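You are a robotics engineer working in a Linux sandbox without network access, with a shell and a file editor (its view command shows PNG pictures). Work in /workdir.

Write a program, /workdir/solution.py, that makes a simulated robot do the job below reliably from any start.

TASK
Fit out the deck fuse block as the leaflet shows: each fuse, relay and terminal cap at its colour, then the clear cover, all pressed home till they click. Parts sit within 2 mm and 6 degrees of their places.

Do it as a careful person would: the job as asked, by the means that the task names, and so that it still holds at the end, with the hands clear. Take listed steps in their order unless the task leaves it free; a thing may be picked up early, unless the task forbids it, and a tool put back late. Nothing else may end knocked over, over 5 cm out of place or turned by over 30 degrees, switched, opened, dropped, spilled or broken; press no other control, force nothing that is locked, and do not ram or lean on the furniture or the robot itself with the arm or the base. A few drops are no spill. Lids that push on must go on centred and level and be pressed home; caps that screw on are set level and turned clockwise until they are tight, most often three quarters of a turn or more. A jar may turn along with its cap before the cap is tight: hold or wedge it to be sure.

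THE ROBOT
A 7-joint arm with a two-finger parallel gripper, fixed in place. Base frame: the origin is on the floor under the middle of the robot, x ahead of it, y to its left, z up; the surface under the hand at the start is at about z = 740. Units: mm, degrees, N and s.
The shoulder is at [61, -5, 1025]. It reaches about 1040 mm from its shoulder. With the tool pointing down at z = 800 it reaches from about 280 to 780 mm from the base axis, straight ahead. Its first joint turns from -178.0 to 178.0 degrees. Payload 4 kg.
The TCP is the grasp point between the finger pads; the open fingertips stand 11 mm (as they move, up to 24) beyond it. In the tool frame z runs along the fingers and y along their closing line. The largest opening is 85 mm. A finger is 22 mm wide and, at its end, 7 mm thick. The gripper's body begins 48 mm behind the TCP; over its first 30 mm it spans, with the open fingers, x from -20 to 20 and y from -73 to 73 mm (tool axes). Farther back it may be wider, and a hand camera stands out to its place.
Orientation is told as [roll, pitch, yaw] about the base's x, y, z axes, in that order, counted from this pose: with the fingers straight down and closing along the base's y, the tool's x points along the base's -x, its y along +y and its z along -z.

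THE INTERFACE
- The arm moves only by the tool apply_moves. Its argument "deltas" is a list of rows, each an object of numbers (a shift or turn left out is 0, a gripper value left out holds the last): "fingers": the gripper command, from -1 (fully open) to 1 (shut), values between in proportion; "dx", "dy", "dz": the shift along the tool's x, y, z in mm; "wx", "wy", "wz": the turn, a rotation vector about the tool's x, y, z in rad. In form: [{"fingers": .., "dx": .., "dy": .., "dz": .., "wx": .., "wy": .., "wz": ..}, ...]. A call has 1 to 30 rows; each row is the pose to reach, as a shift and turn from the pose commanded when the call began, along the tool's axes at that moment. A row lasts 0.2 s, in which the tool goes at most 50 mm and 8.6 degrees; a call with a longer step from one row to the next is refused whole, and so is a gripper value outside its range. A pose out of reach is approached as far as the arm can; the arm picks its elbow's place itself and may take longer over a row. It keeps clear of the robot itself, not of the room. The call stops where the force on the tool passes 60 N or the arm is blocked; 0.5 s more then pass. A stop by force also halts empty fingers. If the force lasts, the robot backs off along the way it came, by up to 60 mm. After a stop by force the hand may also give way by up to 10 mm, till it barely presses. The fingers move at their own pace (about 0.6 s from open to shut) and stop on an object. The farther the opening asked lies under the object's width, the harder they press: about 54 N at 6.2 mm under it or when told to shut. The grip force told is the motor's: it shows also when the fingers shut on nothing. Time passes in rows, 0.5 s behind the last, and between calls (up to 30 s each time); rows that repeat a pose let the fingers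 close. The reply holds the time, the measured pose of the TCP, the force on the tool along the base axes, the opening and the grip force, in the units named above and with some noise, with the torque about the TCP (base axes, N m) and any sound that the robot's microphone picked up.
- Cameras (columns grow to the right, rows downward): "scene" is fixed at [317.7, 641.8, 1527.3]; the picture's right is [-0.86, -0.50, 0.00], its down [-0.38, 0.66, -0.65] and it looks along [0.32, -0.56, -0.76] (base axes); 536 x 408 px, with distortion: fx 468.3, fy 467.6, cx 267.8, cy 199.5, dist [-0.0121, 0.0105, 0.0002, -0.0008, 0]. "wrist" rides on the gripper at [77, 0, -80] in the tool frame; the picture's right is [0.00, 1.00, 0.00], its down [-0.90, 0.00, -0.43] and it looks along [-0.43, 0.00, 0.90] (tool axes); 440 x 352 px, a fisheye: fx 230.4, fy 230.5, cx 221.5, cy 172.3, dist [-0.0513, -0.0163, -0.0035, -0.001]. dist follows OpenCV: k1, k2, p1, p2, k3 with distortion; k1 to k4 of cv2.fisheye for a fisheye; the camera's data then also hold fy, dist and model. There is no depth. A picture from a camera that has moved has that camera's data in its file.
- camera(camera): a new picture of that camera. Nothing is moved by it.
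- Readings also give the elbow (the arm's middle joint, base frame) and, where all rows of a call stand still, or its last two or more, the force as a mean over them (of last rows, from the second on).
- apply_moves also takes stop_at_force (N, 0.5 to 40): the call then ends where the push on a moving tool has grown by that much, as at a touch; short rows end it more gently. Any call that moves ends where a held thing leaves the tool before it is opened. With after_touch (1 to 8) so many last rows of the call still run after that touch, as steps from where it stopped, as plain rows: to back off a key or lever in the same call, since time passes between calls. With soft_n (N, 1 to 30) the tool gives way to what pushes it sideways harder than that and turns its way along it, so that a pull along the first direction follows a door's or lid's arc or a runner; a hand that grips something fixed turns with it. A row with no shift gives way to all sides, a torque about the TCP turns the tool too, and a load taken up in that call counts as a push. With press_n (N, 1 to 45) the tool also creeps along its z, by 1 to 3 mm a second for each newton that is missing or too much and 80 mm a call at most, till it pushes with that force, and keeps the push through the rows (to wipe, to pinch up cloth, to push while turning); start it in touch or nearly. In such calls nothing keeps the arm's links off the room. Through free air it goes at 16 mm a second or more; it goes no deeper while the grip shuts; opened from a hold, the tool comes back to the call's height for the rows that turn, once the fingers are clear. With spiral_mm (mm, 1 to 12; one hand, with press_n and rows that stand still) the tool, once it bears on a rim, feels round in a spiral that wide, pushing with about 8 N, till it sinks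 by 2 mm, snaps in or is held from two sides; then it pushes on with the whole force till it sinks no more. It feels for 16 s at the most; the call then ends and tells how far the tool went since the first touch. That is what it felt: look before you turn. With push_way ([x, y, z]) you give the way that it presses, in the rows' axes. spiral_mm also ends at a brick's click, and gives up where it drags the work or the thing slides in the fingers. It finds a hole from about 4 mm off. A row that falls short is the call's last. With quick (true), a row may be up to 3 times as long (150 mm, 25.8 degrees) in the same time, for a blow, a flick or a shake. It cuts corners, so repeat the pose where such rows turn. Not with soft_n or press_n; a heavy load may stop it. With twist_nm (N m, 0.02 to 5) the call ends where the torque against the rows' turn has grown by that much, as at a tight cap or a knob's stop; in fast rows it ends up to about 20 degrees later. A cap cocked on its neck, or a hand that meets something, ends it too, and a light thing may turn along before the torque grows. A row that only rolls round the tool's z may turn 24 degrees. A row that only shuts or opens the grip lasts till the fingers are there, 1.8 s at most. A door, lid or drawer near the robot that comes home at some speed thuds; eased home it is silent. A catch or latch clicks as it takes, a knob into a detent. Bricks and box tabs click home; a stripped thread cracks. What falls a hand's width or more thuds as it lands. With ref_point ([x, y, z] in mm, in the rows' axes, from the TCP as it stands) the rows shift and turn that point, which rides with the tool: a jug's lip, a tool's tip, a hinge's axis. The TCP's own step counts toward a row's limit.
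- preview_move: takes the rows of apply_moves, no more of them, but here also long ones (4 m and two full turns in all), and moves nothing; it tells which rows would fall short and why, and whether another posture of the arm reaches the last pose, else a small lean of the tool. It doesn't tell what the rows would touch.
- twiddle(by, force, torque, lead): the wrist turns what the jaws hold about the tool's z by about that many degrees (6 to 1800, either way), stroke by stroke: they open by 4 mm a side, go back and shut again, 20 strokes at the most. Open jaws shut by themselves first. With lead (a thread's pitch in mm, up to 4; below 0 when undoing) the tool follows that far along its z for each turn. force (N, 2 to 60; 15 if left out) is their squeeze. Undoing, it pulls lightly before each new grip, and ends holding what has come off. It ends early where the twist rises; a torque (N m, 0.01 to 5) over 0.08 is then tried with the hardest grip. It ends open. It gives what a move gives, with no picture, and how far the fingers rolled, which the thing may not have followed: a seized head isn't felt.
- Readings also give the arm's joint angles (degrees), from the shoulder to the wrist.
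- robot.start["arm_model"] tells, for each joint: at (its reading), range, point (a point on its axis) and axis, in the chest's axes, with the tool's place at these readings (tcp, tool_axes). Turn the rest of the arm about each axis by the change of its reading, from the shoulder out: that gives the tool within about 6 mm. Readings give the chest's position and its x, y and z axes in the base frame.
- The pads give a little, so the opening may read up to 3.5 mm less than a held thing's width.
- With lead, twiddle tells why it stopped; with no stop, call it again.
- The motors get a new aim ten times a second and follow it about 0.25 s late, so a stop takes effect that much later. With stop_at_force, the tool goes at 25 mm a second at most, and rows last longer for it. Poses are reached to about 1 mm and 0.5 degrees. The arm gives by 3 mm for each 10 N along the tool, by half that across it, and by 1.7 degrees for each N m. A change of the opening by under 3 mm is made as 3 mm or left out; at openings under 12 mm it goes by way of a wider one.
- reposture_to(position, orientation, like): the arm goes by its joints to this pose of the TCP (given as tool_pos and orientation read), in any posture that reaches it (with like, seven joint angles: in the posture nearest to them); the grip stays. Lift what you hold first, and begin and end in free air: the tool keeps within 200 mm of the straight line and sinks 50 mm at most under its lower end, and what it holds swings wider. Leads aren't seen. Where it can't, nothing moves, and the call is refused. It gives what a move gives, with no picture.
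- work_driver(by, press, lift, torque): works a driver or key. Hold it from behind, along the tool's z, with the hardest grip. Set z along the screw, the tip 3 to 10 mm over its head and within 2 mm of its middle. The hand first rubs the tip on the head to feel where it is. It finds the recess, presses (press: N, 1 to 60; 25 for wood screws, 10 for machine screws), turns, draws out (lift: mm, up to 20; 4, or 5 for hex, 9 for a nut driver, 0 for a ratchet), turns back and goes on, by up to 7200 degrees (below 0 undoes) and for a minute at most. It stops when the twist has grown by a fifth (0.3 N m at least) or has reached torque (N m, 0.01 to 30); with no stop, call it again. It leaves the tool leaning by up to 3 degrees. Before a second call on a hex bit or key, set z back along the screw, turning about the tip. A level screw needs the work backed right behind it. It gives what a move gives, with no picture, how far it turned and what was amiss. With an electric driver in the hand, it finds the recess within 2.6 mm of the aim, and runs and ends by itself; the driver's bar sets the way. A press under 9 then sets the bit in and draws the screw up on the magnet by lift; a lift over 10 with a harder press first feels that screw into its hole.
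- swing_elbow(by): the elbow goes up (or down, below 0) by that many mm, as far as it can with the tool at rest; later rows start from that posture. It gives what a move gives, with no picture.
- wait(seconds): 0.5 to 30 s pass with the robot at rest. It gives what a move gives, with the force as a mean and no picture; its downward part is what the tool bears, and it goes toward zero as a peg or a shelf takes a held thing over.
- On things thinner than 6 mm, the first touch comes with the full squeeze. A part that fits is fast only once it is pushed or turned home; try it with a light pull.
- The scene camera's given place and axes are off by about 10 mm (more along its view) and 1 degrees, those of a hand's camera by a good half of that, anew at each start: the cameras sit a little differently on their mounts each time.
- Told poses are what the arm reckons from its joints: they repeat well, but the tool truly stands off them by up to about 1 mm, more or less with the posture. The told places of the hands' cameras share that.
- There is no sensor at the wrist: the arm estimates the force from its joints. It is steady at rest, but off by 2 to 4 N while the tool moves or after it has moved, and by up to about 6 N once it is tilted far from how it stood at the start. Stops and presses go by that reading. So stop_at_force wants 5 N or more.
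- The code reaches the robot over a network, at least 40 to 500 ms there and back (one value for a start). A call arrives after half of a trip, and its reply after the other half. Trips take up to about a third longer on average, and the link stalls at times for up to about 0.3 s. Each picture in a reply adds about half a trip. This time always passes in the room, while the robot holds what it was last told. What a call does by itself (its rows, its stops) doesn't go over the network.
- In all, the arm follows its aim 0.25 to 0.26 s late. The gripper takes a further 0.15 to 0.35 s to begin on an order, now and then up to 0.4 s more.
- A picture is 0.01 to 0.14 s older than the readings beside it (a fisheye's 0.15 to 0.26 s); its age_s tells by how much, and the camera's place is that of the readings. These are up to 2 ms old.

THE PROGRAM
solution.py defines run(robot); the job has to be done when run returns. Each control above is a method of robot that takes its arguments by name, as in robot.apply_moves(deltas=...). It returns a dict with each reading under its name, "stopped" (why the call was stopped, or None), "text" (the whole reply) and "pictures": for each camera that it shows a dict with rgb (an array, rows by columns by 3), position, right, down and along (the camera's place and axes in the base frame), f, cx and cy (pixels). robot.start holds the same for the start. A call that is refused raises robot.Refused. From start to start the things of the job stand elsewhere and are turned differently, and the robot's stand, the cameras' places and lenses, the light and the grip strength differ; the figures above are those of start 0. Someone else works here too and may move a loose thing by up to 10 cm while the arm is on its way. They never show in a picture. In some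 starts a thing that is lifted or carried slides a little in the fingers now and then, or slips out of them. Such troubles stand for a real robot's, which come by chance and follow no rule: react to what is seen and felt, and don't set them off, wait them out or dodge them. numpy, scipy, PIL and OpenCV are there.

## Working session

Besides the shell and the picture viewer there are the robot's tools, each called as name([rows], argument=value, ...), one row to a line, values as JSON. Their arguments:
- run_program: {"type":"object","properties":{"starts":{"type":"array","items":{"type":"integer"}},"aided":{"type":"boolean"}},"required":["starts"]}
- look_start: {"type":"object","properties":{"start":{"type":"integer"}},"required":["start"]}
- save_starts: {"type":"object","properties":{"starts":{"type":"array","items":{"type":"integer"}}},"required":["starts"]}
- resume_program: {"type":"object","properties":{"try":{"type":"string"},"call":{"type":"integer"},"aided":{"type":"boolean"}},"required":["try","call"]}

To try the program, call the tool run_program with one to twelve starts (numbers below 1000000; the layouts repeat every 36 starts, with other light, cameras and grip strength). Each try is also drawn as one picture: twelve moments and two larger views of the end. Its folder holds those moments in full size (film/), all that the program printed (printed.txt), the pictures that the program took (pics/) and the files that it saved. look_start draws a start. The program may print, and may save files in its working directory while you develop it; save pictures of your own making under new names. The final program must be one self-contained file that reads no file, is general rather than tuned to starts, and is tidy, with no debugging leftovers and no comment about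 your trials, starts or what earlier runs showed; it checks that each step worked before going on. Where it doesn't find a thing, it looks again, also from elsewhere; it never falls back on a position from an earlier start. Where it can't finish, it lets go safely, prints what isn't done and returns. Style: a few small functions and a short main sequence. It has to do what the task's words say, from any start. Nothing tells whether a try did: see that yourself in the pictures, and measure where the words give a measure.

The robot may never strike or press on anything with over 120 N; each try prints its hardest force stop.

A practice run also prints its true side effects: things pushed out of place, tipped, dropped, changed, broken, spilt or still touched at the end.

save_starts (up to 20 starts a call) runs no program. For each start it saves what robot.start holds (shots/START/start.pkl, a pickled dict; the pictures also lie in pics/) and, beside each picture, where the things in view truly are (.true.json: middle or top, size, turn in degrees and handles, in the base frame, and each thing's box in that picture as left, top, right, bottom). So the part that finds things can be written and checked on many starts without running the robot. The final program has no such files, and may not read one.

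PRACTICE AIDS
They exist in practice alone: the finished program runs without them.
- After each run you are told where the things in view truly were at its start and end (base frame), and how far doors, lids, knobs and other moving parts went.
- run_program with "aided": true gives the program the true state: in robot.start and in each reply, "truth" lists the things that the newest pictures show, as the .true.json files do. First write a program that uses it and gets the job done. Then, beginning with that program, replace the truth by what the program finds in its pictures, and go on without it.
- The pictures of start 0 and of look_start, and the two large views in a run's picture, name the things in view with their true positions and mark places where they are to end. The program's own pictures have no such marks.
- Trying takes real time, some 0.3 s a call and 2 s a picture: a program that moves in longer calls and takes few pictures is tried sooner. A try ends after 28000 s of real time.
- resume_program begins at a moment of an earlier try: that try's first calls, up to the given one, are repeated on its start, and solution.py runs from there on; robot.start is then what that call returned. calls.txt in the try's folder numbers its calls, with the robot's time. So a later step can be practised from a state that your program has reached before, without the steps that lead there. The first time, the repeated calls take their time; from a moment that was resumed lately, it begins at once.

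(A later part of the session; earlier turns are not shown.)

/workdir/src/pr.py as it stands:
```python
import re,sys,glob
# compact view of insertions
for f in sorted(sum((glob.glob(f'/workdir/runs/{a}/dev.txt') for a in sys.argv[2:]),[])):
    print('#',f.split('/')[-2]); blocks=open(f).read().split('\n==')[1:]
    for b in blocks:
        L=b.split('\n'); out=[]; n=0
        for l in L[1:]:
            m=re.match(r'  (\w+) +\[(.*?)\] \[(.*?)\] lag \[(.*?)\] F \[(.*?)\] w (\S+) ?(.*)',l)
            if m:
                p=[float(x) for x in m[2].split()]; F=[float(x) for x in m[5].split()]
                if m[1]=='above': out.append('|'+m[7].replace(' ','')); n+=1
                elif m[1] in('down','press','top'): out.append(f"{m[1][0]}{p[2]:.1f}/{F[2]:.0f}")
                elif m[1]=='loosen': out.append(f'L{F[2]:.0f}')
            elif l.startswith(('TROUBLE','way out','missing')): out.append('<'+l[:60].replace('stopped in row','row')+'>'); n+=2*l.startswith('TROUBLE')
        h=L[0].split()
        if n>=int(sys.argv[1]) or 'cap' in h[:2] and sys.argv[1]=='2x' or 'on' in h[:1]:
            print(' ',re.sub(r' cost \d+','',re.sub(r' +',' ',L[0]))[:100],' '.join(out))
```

run_program(starts=[58,60,61,62,63,64,66,68], aided=true)

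```text
start 58: the program ran to its end; ended at 1324 s after 623 calls; force stops 0; side effects: none; picture: runs/025_start58/film.png
truly, at the start (base frame, mm): blue maxi fuse middle [533.0, 105.0, 753.0], turned 147.0 degrees; blue maxi fuse middle [618.0, 114.0, 753.0], turned 179.0 degrees; yellow maxi fuse middle [594.0, 298.0, 753.0], turned 25.0 degrees; yellow maxi fuse middle [627.0, 321.0, 753.0], turned -161.0 degrees; orange maxi fuse middle [523.0, 204.0, 753.0], turned -171.0 degrees; orange maxi fuse middle [630.0, 208.0, 767.0], turned -90.0 degrees; green maxi fuse middle [560.0, 244.0, 767.0], turned -90.0 degrees; green maxi fuse middle [667.0, 266.0, 753.0], turned -19.0 degrees; red maxi fuse middle [526.0, 162.0, 753.0], turned 82.0 degrees; red maxi fuse middle [630.0, 172.0, 767.0], turned -90.0 degrees; black plug-in relay middle [741.0, 299.0, 763.0], turned 127.0 degrees; grey plug-in relay middle [720.0, 203.0, 769.0], turned -90.0 degrees; black plug-in relay middle [779.0, 120.0, 763.0], turned -47.0 degrees; red terminal cap middle [558.0, -166.0, 761.0], turned 61.0 degrees; black terminal cap middle [585.0, -320.0, 761.0], turned 122.0 degrees; clear fuse cover middle [685.0, -315.0, 780.0], turned -90.0 degrees
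truly, at the end (base frame, mm): blue maxi fuse middle [649.0, -30.0, 791.0], turned -90.0 degrees; blue maxi fuse middle [701.0, 45.0, 791.0], turned -90.0 degrees; yellow maxi fuse middle [649.0, -5.0, 791.0], turned 90.0 degrees; yellow maxi fuse middle [701.0, 20.0, 791.0], turned -90.0 degrees; orange maxi fuse middle [701.0, -5.0, 791.0], turned 90.0 degrees; orange maxi fuse middle [649.0, -55.0, 791.0], turned 90.0 degrees; green maxi fuse middle [649.0, 45.0, 792.0], turned -90.0 degrees; green maxi fuse middle [701.0, -30.0, 791.0], turned -90.0 degrees; red maxi fuse middle [701.0, -55.0, 791.0], turned 90.0 degrees; red maxi fuse middle [649.0, 20.0, 791.0], turned -90.0 degrees; black plug-in relay middle [721.0, -110.0, 794.0], turned -90.0 degrees; grey plug-in relay middle [675.0, -110.0, 794.0], turned -90.0 degrees; black plug-in relay middle [629.0, -110.0, 794.0], turned -90.0 degrees; red terminal cap middle [707.0, -161.0, 792.0], turned -17.0 degrees; black terminal cap middle [643.0, -161.0, 792.0], turned -157.0 degrees; clear fuse cover middle [675.0, -5.0, 804.0], turned -90.0 degrees
All parts have clicked home.

start 60: the program ran to its end; ended at 1050 s after 519 calls; force stops 0; side effects: none; picture: runs/025_start60/film.png
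truly, at the start (base frame, mm): blue maxi fuse middle [493.0, 49.0, 753.0], turned -120.0 degrees; blue maxi fuse middle [580.0, 86.0, 767.0], turned -90.0 degrees; yellow maxi fuse middle [511.0, 279.0, 753.0], turned -133.0 degrees; yellow maxi fuse middle [580.0, 230.0, 767.0], turned -90.0 degrees; orange maxi fuse middle [510.0, 158.0, 767.0], turned -90.0 degrees; orange maxi fuse middle [580.0, 158.0, 767.0], turned -90.0 degrees; green maxi fuse middle [474.0, 181.0, 753.0], turned 6.0 degrees; green maxi fuse middle [592.0, 277.0, 753.0], turned 142.0 degrees; red maxi fuse middle [510.0, 122.0, 767.0], turned -90.0 degrees; red maxi fuse middle [580.0, 122.0, 767.0], turned -90.0 degrees; black plug-in relay middle [680.0, 247.0, 763.0], turned -5.0 degrees; grey plug-in relay middle [670.0, 153.0, 769.0], turned -90.0 degrees; black plug-in relay middle [732.0, 104.0, 763.0], turned -69.0 degrees; red terminal cap middle [511.0, -297.0, 761.0], turned 102.0 degrees; black terminal cap middle [503.0, -410.0, 761.0], turned 162.0 degrees; clear fuse cover middle [634.0, -400.0, 780.0], turned 68.0 degrees
truly, at the end (base frame, mm): blue maxi fuse middle [651.0, -5.0, 791.0], turned -90.0 degrees; blue maxi fuse middle [599.0, -80.0, 791.0], turned -90.0 degrees; yellow maxi fuse middle [599.0, -55.0, 791.0], turned 90.0 degrees; yellow maxi fuse middle [651.0, -30.0, 791.0], turned -90.0 degrees; orange maxi fuse middle [651.0, -55.0, 791.0], turned -90.0 degrees; orange maxi fuse middle [599.0, -105.0, 791.0], turned -90.0 degrees; green maxi fuse middle [599.0, -5.0, 791.0], turned -90.0 degrees; green maxi fuse middle [651.0, -80.0, 791.0], turned 90.0 degrees; red maxi fuse middle [599.0, -30.0, 791.0], turned 90.0 degrees; red maxi fuse middle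 [651.0, -105.0, 791.0], turned -90.0 degrees; black plug-in relay middle [671.0, -160.0, 794.0], turned -90.0 degrees; grey plug-in relay middle [625.0, -160.0, 794.0], turned -90.0 degrees; black plug-in relay middle [579.0, -160.0, 794.0], turned -90.0 degrees; red terminal cap middle [657.0, -211.0, 792.0], turned 155.0 degrees; black terminal cap middle [593.0, -211.0, 792.0], turned 43.0 degrees; clear fuse cover middle [625.0, -55.0, 804.0], turned 90.0 degrees
All parts have clicked home.

start 61: the program ran to its end; ended at 1107 s after 601 calls; force stops 0; side effects: none; picture: runs/025_start61/film.png
truly, at the start (base frame, mm): blue maxi fuse middle [527.0, 53.0, 753.0], turned -144.0 degrees; blue maxi fuse middle [630.0, 136.0, 767.0], turned -90.0 degrees; yellow maxi fuse middle [543.0, 308.0, 753.0], turned -144.0 degrees; yellow maxi fuse middle [621.0, 313.0, 753.0], turned -117.0 degrees; orange maxi fuse middle [560.0, 208.0, 767.0], turned -90.0 degrees; orange maxi fuse middle [630.0, 208.0, 767.0], turned -90.0 degrees; green maxi fuse middle [526.0, 261.0, 753.0], turned 147.0 degrees; green maxi fuse middle [630.0, 244.0, 767.0], turned -90.0 degrees; red maxi fuse middle [560.0, 172.0, 767.0], turned -90.0 degrees; red maxi fuse middle [630.0, 172.0, 767.0], turned -90.0 degrees; black plug-in relay middle [697.0, 322.0, 763.0], turned -167.0 degrees; grey plug-in relay middle [720.0, 203.0, 769.0], turned -90.0 degrees; black plug-in relay middle [781.0, 125.0, 763.0], turned -20.0 degrees; red terminal cap middle [560.0, -265.0, 761.0], turned -90.0 degrees; black terminal cap middle [526.0, -395.0, 761.0], turned -122.0 degrees; clear fuse cover middle [725.0, -316.0, 780.0], turned -63.0 degrees
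truly, at the end (base frame, mm): blue maxi fuse middle [701.0, 45.0, 791.0], turned -90.0 degrees; blue maxi fuse middle [649.0, -30.0, 791.0], turned -90.0 degrees; yellow maxi fuse middle [701.0, 20.0, 791.0], turned 90.0 degrees; yellow maxi fuse middle [649.0, -5.0, 791.0], turned -90.0 degrees; orange maxi fuse middle [701.0, -5.0, 791.0], turned 90.0 degrees; orange maxi fuse middle [649.0, -55.0, 792.0], turned 90.0 degrees; green maxi fuse middle [701.0, -30.0, 791.0], turned 90.0 degrees; green maxi fuse middle [649.0, 45.0, 791.0], turned -90.0 degrees; red maxi fuse middle [701.0, -55.0, 791.0], turned 90.0 degrees; red maxi fuse middle [649.0, 20.0, 791.0], turned 90.0 degrees; black plug-in relay middle [721.0, -110.0, 794.0], turned -90.0 degrees; grey plug-in relay middle [675.0, -110.0, 794.0], turned -90.0 degrees; black plug-in relay middle [629.0, -110.0, 794.0], turned -90.0 degrees; red terminal cap middle [707.0, -161.0, 792.0], turned -75.0 degrees; black terminal cap middle [643.0, -161.0, 792.0], turned 118.0 degrees; clear fuse cover middle [675.0, -5.0, 804.0], turned -90.0 degrees
All parts have clicked home.

start 62: the program ran to its end; ended at 999 s after 524 calls; force stops 0; side effects: none; picture: runs/025_start62/film.png
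truly, at the start (base frame, mm): blue maxi fuse middle [560.0, -64.0, 767.0], turned -90.0 degrees; blue maxi fuse middle [630.0, -64.0, 767.0], turned -90.0 degrees; yellow maxi fuse middle [526.0, 35.0, 753.0], turned -56.0 degrees; yellow maxi fuse middle [630.0, 80.0, 767.0], turned -90.0 degrees; orange maxi fuse middle [560.0, 8.0, 767.0], turned -90.0 degrees; orange maxi fuse middle [630.0, 8.0, 767.0], turned -90.0 degrees; green maxi fuse middle [554.0, 151.0, 753.0], turned 37.0 degrees; green maxi fuse middle [628.0, 136.0, 753.0], turned 131.0 degrees; red maxi fuse middle [560.0, -28.0, 767.0], turned -90.0 degrees; red maxi fuse middle [630.0, -28.0, 767.0], turned -90.0 degrees; black plug-in relay middle [728.0, 157.0, 763.0], turned 62.0 degrees; grey plug-in relay middle [720.0, 3.0, 769.0], turned -90.0 degrees; black plug-in relay middle [784.0, -43.0, 763.0], turned -54.0 degrees; red terminal cap middle [548.0, -430.0, 761.0], turned -105.0 degrees; black terminal cap middle [543.0, -522.0, 761.0], turned -154.0 degrees; clear fuse cover middle [685.0, -515.0, 780.0], turned -90.0 degrees
truly, at the end (base frame, mm): blue maxi fuse middle [700.0, -155.0, 791.0], turned -90.0 degrees; blue maxi fuse middle [649.0, -230.0, 791.0], turned -90.0 degrees; yellow maxi fuse middle [701.0, -180.0, 791.0], turned -90.0 degrees; yellow maxi fuse middle [649.0, -205.0, 791.0], turned 90.0 degrees; orange maxi fuse middle [649.0, -255.0, 791.0], turned -90.0 degrees; orange maxi fuse middle [701.0, -205.0, 791.0], turned 90.0 degrees; green maxi fuse middle [701.0, -230.0, 791.0], turned 90.0 degrees; green maxi fuse middle [649.0, -155.0, 791.0], turned -90.0 degrees; red maxi fuse middle [649.0, -180.0, 791.0], turned 90.0 degrees; red maxi fuse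 middle [701.0, -255.0, 791.0], turned -90.0 degrees; black plug-in relay middle [628.0, -310.0, 794.0], turned -90.0 degrees; grey plug-in relay middle [675.0, -310.0, 794.0], turned -90.0 degrees; black plug-in relay middle [721.0, -310.0, 794.0], turned -90.0 degrees; red terminal cap middle [707.0, -361.0, 792.0], turned 154.0 degrees; black terminal cap middle [643.0, -361.0, 792.0], turned 113.0 degrees; clear fuse cover middle [675.0, -205.0, 804.0], turned -90.0 degrees
All parts have clicked home.

start 63: the program ran to its end; ended at 1206 s after 620 calls; force stops 0; side effects: none; picture: runs/025_start63/film.png
truly, at the start (base frame, mm): blue maxi fuse middle [499.0, -43.0, 753.0], turned 56.0 degrees; blue maxi fuse middle [595.0, -40.0, 753.0], turned -62.0 degrees; yellow maxi fuse middle [544.0, 179.0, 753.0], turned -19.0 degrees; yellow maxi fuse middle [611.0, 208.0, 753.0], turned 103.0 degrees; orange maxi fuse middle [510.0, 58.0, 767.0], turned -90.0 degrees; orange maxi fuse middle [582.0, 154.0, 753.0], turned -172.0 degrees; green maxi fuse middle [476.0, 146.0, 753.0], turned 148.0 degrees; green maxi fuse middle [619.0, 68.0, 753.0], turned -154.0 degrees; red maxi fuse middle [510.0, 22.0, 767.0], turned -90.0 degrees; red maxi fuse middle [580.0, 22.0, 767.0], turned -90.0 degrees; black plug-in relay middle [680.0, 165.0, 763.0], turned -35.0 degrees; grey plug-in relay middle [710.0, 42.0, 763.0], turned 37.0 degrees; black plug-in relay middle [736.0, -13.0, 763.0], turned 17.0 degrees; red terminal cap middle [504.0, -322.0, 761.0], turned -179.0 degrees; black terminal cap middle [478.0, -456.0, 761.0], turned -55.0 degrees; clear fuse cover middle [647.0, -475.0, 780.0], turned 134.0 degrees
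truly, at the end (base frame, mm): blue maxi fuse middle [599.0, -180.0, 791.0], turned -90.0 degrees; blue maxi fuse middle [651.0, -105.0, 791.0], turned -90.0 degrees; yellow maxi fuse middle [651.0, -130.0, 791.0], turned -90.0 degrees; yellow maxi fuse middle [599.0, -155.0, 791.0], turned -90.0 degrees; orange maxi fuse middle [599.0, -205.0, 791.0], turned 90.0 degrees; orange maxi fuse middle [651.0, -155.0, 791.0], turned 90.0 degrees; green maxi fuse middle [599.0, -105.0, 791.0], turned 90.0 degrees; green maxi fuse middle [651.0, -180.0, 791.0], turned -90.0 degrees; red maxi fuse middle [599.0, -130.0, 792.0], turned 90.0 degrees; red maxi fuse middle [651.0, -205.0, 791.0], turned 90.0 degrees; black plug-in relay middle [671.0, -260.0, 794.0], turned -90.0 degrees; grey plug-in relay middle [625.0, -260.0, 794.0], turned 90.0 degrees; black plug-in relay middle [580.0, -260.0, 794.0], turned -90.0 degrees; red terminal cap middle [657.0, -311.0, 792.0], turned -132.0 degrees; black terminal cap middle [593.0, -311.0, 792.0], turned 90.0 degrees; clear fuse cover middle [625.0, -155.0, 804.0], turned 90.0 degrees
All parts have clicked home.

start 64: the program ran to its end; ended at 1080 s after 552 calls; force stops 0; side effects: none; picture: runs/025_start64/film.png
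truly, at the start (base frame, mm): blue maxi fuse middle [560.0, 36.0, 767.0], turned -90.0 degrees; blue maxi fuse middle [630.0, 36.0, 767.0], turned -90.0 degrees; yellow maxi fuse middle [523.0, 149.0, 753.0], turned -3.0 degrees; yellow maxi fuse middle [630.0, 180.0, 767.0], turned -90.0 degrees; orange maxi fuse middle [560.0, 108.0, 767.0], turned -90.0 degrees; orange maxi fuse middle [630.0, 108.0, 767.0], turned -90.0 degrees; green maxi fuse middle [578.0, 245.0, 753.0], turned -31.0 degrees; green maxi fuse middle [623.0, 238.0, 753.0], turned -11.0 degrees; red maxi fuse middle [560.0, 72.0, 767.0], turned -90.0 degrees; red maxi fuse middle [630.0, 72.0, 767.0], turned -90.0 degrees; black plug-in relay middle [692.0, 214.0, 763.0], turned 122.0 degrees; grey plug-in relay middle [720.0, 103.0, 769.0], turned -90.0 degrees; black plug-in relay middle [756.0, 39.0, 763.0], turned -70.0 degrees; red terminal cap middle [570.0, -332.0, 761.0], turned -118.0 degrees; black terminal cap middle [534.0, -405.0, 761.0], turned -68.0 degrees; clear fuse cover middle [685.0, -415.0, 780.0], turned -90.0 degrees
truly, at the end (base frame, mm): blue maxi fuse middle [701.0, -55.0, 791.0], turned -90.0 degrees; blue maxi fuse middle [649.0, -130.0, 791.0], turned -90.0 degrees; yellow maxi fuse middle [649.0, -105.0, 791.0], turned 90.0 degrees; yellow maxi fuse middle [701.0, -80.0, 791.0], turned -90.0 degrees; orange maxi fuse middle [649.0, -155.0, 791.0], turned -90.0 degrees; orange maxi fuse middle [701.0, -105.0, 792.0], turned 90.0 degrees; green maxi fuse middle [649.0, -55.0, 791.0], turned -90.0 degrees; green maxi fuse middle [701.0, -130.0, 791.0], turned -90.0 degrees; red maxi fuse middle [649.0, -80.0, 791.0], turned -90.0 degrees; red maxi fuse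 middle [701.0, -155.0, 791.0], turned -90.0 degrees; black plug-in relay middle [629.0, -210.0, 794.0], turned -90.0 degrees; grey plug-in relay middle [675.0, -210.0, 794.0], turned -90.0 degrees; black plug-in relay middle [721.0, -210.0, 794.0], turned -90.0 degrees; red terminal cap middle [707.0, -261.0, 792.0], turned 104.0 degrees; black terminal cap middle [643.0, -261.0, 792.0], turned 101.0 degrees; clear fuse cover middle [675.0, -105.0, 804.0], turned -90.0 degrees
All parts have clicked home.

start 66: the program ran to its end; ended at 916 s after 467 calls; force stops 0; side effects: none; picture: runs/025_start66/film.png
truly, at the start (base frame, mm): blue maxi fuse middle [510.0, 86.0, 767.0], turned -90.0 degrees; blue maxi fuse middle [580.0, 86.0, 767.0], turned -90.0 degrees; yellow maxi fuse middle [512.0, 210.0, 761.0], turned -90.0 degrees; yellow maxi fuse middle [589.0, 254.0, 753.0], turned -175.0 degrees; orange maxi fuse middle [510.0, 158.0, 767.0], turned -90.0 degrees; orange maxi fuse middle [543.0, 176.0, 753.0], turned -44.0 degrees; green maxi fuse middle [478.0, 263.0, 753.0], turned 3.0 degrees; green maxi fuse middle [560.0, 311.0, 753.0], turned 90.0 degrees; red maxi fuse middle [510.0, 122.0, 767.0], turned -90.0 degrees; red maxi fuse middle [580.0, 122.0, 767.0], turned -90.0 degrees; black plug-in relay middle [670.0, 215.0, 769.0], turned -90.0 degrees; grey plug-in relay middle [670.0, 153.0, 769.0], turned -90.0 degrees; black plug-in relay middle [670.0, 91.0, 769.0], turned -90.0 degrees; red terminal cap middle [489.0, -288.0, 761.0], turned -173.0 degrees; black terminal cap middle [488.0, -366.0, 761.0], turned -107.0 degrees; clear fuse cover middle [681.0, -346.0, 780.0], turned 56.0 degrees
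truly, at the end (base frame, mm): blue maxi fuse middle [599.0, -80.0, 791.0], turned -90.0 degrees; blue maxi fuse middle [651.0, -5.0, 791.0], turned -90.0 degrees; yellow maxi fuse middle [599.0, -55.0, 791.0], turned -90.0 degrees; yellow maxi fuse middle [651.0, -30.0, 791.0], turned 90.0 degrees; orange maxi fuse middle [599.0, -105.0, 791.0], turned -90.0 degrees; orange maxi fuse middle [651.0, -55.0, 791.0], turned 90.0 degrees; green maxi fuse middle [599.0, -5.0, 791.0], turned -90.0 degrees; green maxi fuse middle [651.0, -80.0, 791.0], turned -90.0 degrees; red maxi fuse middle [599.0, -30.0, 791.0], turned -90.0 degrees; red maxi fuse middle [651.0, -105.0, 791.0], turned -90.0 degrees; black plug-in relay middle [671.0, -160.0, 794.0], turned -90.0 degrees; grey plug-in relay middle [625.0, -160.0, 794.0], turned -90.0 degrees; black plug-in relay middle [579.0, -160.0, 794.0], turned -90.0 degrees; red terminal cap middle [657.0, -211.0, 792.0], turned 15.0 degrees; black terminal cap middle [593.0, -211.0, 792.0], turned -164.0 degrees; clear fuse cover middle [625.0, -55.0, 804.0], turned 90.0 degrees
All parts have clicked home.

start 68: the program ran to its end; ended at 1004 s after 542 calls; force stops 0; side effects: none; picture: runs/025_start68/film.png
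truly, at the start (base frame, mm): blue maxi fuse middle [529.0, 86.0, 753.0], turned -155.0 degrees; blue maxi fuse middle [594.0, 131.0, 753.0], turned 71.0 degrees; yellow maxi fuse middle [578.0, 344.0, 753.0], turned -76.0 degrees; yellow maxi fuse middle [629.0, 322.0, 753.0], turned 150.0 degrees; orange maxi fuse middle [594.0, 236.0, 758.0], turned 2.0 degrees; orange maxi fuse middle [630.0, 208.0, 767.0], turned -90.0 degrees; green maxi fuse middle [523.0, 256.0, 753.0], turned -69.0 degrees; green maxi fuse middle [630.0, 244.0, 767.0], turned -90.0 degrees; red maxi fuse middle [560.0, 172.0, 767.0], turned -90.0 degrees; red maxi fuse middle [630.0, 172.0, 767.0], turned -90.0 degrees; black plug-in relay middle [719.0, 336.0, 763.0], turned 47.0 degrees; grey plug-in relay middle [720.0, 203.0, 769.0], turned -90.0 degrees; black plug-in relay middle [763.0, 133.0, 763.0], turned -16.0 degrees; red terminal cap middle [587.0, -287.0, 761.0], turned 93.0 degrees; black terminal cap middle [527.0, -315.0, 761.0], turned -90.0 degrees; clear fuse cover middle [741.0, -305.0, 780.0], turned -179.0 degrees
truly, at the end (base frame, mm): blue maxi fuse middle [649.0, -30.0, 791.0], turned -90.0 degrees; blue maxi fuse middle [701.0, 45.0, 791.0], turned -90.0 degrees; yellow maxi fuse middle [701.0, 20.0, 791.0], turned 90.0 degrees; yellow maxi fuse middle [649.0, -5.0, 791.0], turned 90.0 degrees; orange maxi fuse middle [701.0, -5.0, 792.0], turned 90.0 degrees; orange maxi fuse middle [649.0, -55.0, 791.0], turned -90.0 degrees; green maxi fuse middle [701.0, -30.0, 791.0], turned -90.0 degrees; green maxi fuse middle [649.0, 45.0, 791.0], turned -90.0 degrees; red maxi fuse middle [649.0, 20.0, 791.0], turned 90.0 degrees; red maxi fuse middle [701.0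, -55.0, 791.0], turned 90.0 degrees; black plug-in relay middle [721.0, -110.0, 794.0], turned -90.0 degrees; grey plug-in relay middle [675.0, -110.0, 794.0], turned -90.0 degrees; black plug-in relay middle [629.0, -110.0, 794.0], turned -90.0 degrees; red terminal cap middle [707.0, -161.0, 792.0], turned 126.0 degrees; black terminal cap middle [643.0, -161.0, 792.0], turned -78.0 degrees; clear fuse cover middle [675.0, -5.0, 804.0], turned -90.0 degrees
All parts have clicked home.
```

```bash
cd /workdir; ls p src runs | head -120; wc -l p/*.py
```

```text
p:
a_geo.py
b_model.py
c_arm.py
d_view.py
e_find.py
f_bench.py
g_plan.py
h_work.py
z_main.py

runs:
002_start1
004_start0
005_start0
006_start0
006_start3
007_start2
008_start0
009_start1
009_start10
009_start2
009_start9
010_start0
010_start1
011_start14
011_start6
012_start0
012_start11
012_start12
012_start16
012_start20
012_start23
012_start29
012_start31
012_start33
012_start34
012_start35
012_start9
013_start0
015_start1
015_start10
015_start13
015_start15
015_start17
015_start18
015_start2
015_start3
015_start4
015_start5
015_start7
015_start8
016_start1
016_start3
016_start5
016_start9
017_start1
018_start1
018_start12
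018_start3
018_start31
018_start5
018_start9
019_start9
020_start9
021_start9
022_start9
023_start41
023_start45
023_start50
023_start55
023_start57
023_start71
024_start45
024_start50
025_start58
025_start60
025_start61
025_start62
025_start63
025_start64
025_start66
025_start68
lag9

src:
P.py
b.sh
base.py
cal.py
collect.py
comp.py
dev.py
dv.py
ed.py
geo.py
ih.py
jam.py
jx.sh
lag.py
lay.py
m_survey.py
mk.sh
mkih.py
mont.py
o1.txt
o2.txt
origins.npy
p_018
p_023
pr.py
pv.py
sol_018.py
st.py
t1.py
t10.py
t11.py
t12.py
t13.py
t14.py
  171 p/a_geo.py
  107 p/b_model.py
  138 p/c_arm.py
  223 p/d_view.py
  204 p/e_find.py
  135 p/f_bench.py
  181 p/g_plan.py
  236 p/h_work.py
   20 p/z_main.py
 1415 total
```

```bash
cd /workdir; export OMP_NUM_THREADS=1; python src/st.py '025_*' 2>&1 | tail -60; python src/pr.py 2 '025_*' 2>&1 | tail -80
```

```text
025_start61 97 fuse 0 stopped in row 10: the held thing left the tool; the commanded pose is now the mea
025_start61 138 fuse 3 stopped in row 17: the held thing left the tool; the commanded pose is now the mea
025_start64 98 fuse 1 stopped in row 11: the held thing left the tool; the commanded pose is now the mea
('cap', 0) 16 heights [-0.5  1.   1.5 16.2 16.6] top [1.5, 1.6, 1.6, 1.7, 1.9, 15.9, 16.4, 16.6]
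('cover', 0) 8 heights [1.  1.1 1.6 2.4 3.2] top [1.0, 1.1, 1.3, 1.5, 1.6, 1.7, 2.1, 3.2]
('fuse', 0) 92 heights [ 4.3  5.7  9.7 13.4 17. ] top [15.3, 15.6, 15.7, 15.9, 16.8, 16.9, 17.0, 17.0]
('fuse', 1) 38 heights [-0.2  0.1  0.8  1.7  4.7] top [1.2, 1.2, 1.3, 1.6, 2.0, 2.3, 4.2, 4.7]
('relay', 0) 34 heights [ 8.4  8.9 10.2 13.2 14.5] top [11.8, 12.1, 12.5, 13.0, 13.3, 13.5, 14.0, 14.5]
('relay', 1) 15 heights [-0.1  0.3  0.8  1.6  3.7] top [0.8, 1.1, 1.2, 1.3, 1.3, 1.4, 1.7, 3.7]
click fuse 80 [10.  12.  16.  20.1 23. ]
click relay 24 [17.  20.3 26.  34.1 37. ]
click cap 16 [18.  18.5 23.  27.  31. ]
click cover 8 [ 7.  16.1 22.  27.5 31. ]
[]
# 025_start58
# 025_start60
   yellow fuse [-45. 335. 0.] st 0 w 29.2 4.5 sl 0 0 [-26. 50. 24.] t 324 pic 43 |[0.0.] d13.4/1 |[3.0.] d17.0/-1 |[-3.0.] d17.0/2 |[0.0.] d13.4/-1 p10.1/3 p9.1/13 p4.7/18
# 025_start61
   orange fuse [-115. 263. 1.] st 0 w 29.2 4.5 sl 1 0 [-26. 0. 24.] t 451 pic 70 <TROUBLE row 10: the held thing left the tool; the> <missing [] 482>
   green fuse [-143. 313. -19.] st 3 w 42.0 4.5 sl 0 0 [-145. 110. -19.] t 580 pic 81 <TROUBLE row 17: the held thing left the tool; the> <missing [] 616>
   red fuse [-115. 227. 0.] st 0 w 29.2 4.5 sl 1 0 [26. 0. 24.] t 714 pic 92 |[0.0.] d13.4/-1 |[3.0.] d16.8/-2 |[-3.0.] d15.9/-1 |[0.0.] d9.7/0 p9.7/9 p8.4/15 p4.4/19
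   black relay [ 45. 258. 2.] st 0 w 28 4.5 sl 8 8 [-46. -55. 26.] t 838 pic 98 |[0.0.] d13.5/-1 |[3.0.] d12.5/-2 |[-3.0.] d14.0/-0 |[0.0.] d13.3/-2 |[0.2.] d14.5/-0 |[0.-2.] d13.0/-1 p11.3/6 p8.7/10 p7.1/21 p3.5/20
# 025_start62
   black relay [ 45. 320. 2.] st 0 w 28 4.5 sl 0 0 [-46. -55. 26.] t 712 pic 72 |[0.0.] d10.8/2 |[3.0.] d11.8/-0 |[-3.0.] d10.7/2 p10.6/10 p9.5/16 p6.4/18 p6.3/25 p6.5/10 p6.2/19 p5.9/27 p5.5/35 p1.6/37
# 025_start63
   yellow fuse [-45. 263. 0.] st 0 w 29.2 4.5 sl 0 0 [-26. 50. 24.] t 287 pic 40 |[0.0.] d12.8/2 |[3.0.] d15.7/-2 |[-3.0.] d16.9/1 |[0.0.] d13.3/0 p10.2/7 p8.5/15 p4.6/17
   green fuse [-45. 335. 0.] st 0 w 29.2 4.5 sl 0 0 [26. 25. 24.] t 722 pic 73 |[0.0.] d12.3/-0 |[3.0.] d15.6/1 |[-3.0.] d15.3/1 |[0.0.] d11.9/1 p9.0/6 p7.5/14 p3.4/17
# 025_start64
   green fuse [-145. 109. -19.] st 1 w 29.2 4.5 sl 45 45 [-45. 335. 0.] t 393 pic 47 <TROUBLE row 11: the held thing left the tool; the> <missing [] 434>
   black relay [ 45. 320. 2.] st 0 w 28 4.5 sl 8 8 [ 46. -55. 26.] t 891 pic 90 |[0.0.] d10.8/1 |[3.0.] d11.1/1 |[-3.0.] d12.1/1 |[0.0.] d10.5/1 p9.4/8 p8.7/16 p6.4/21 p6.0/25 p5.9/12 p6.0/20 p5.7/28 p0.9/30
# 025_start66
# 025_start68
```

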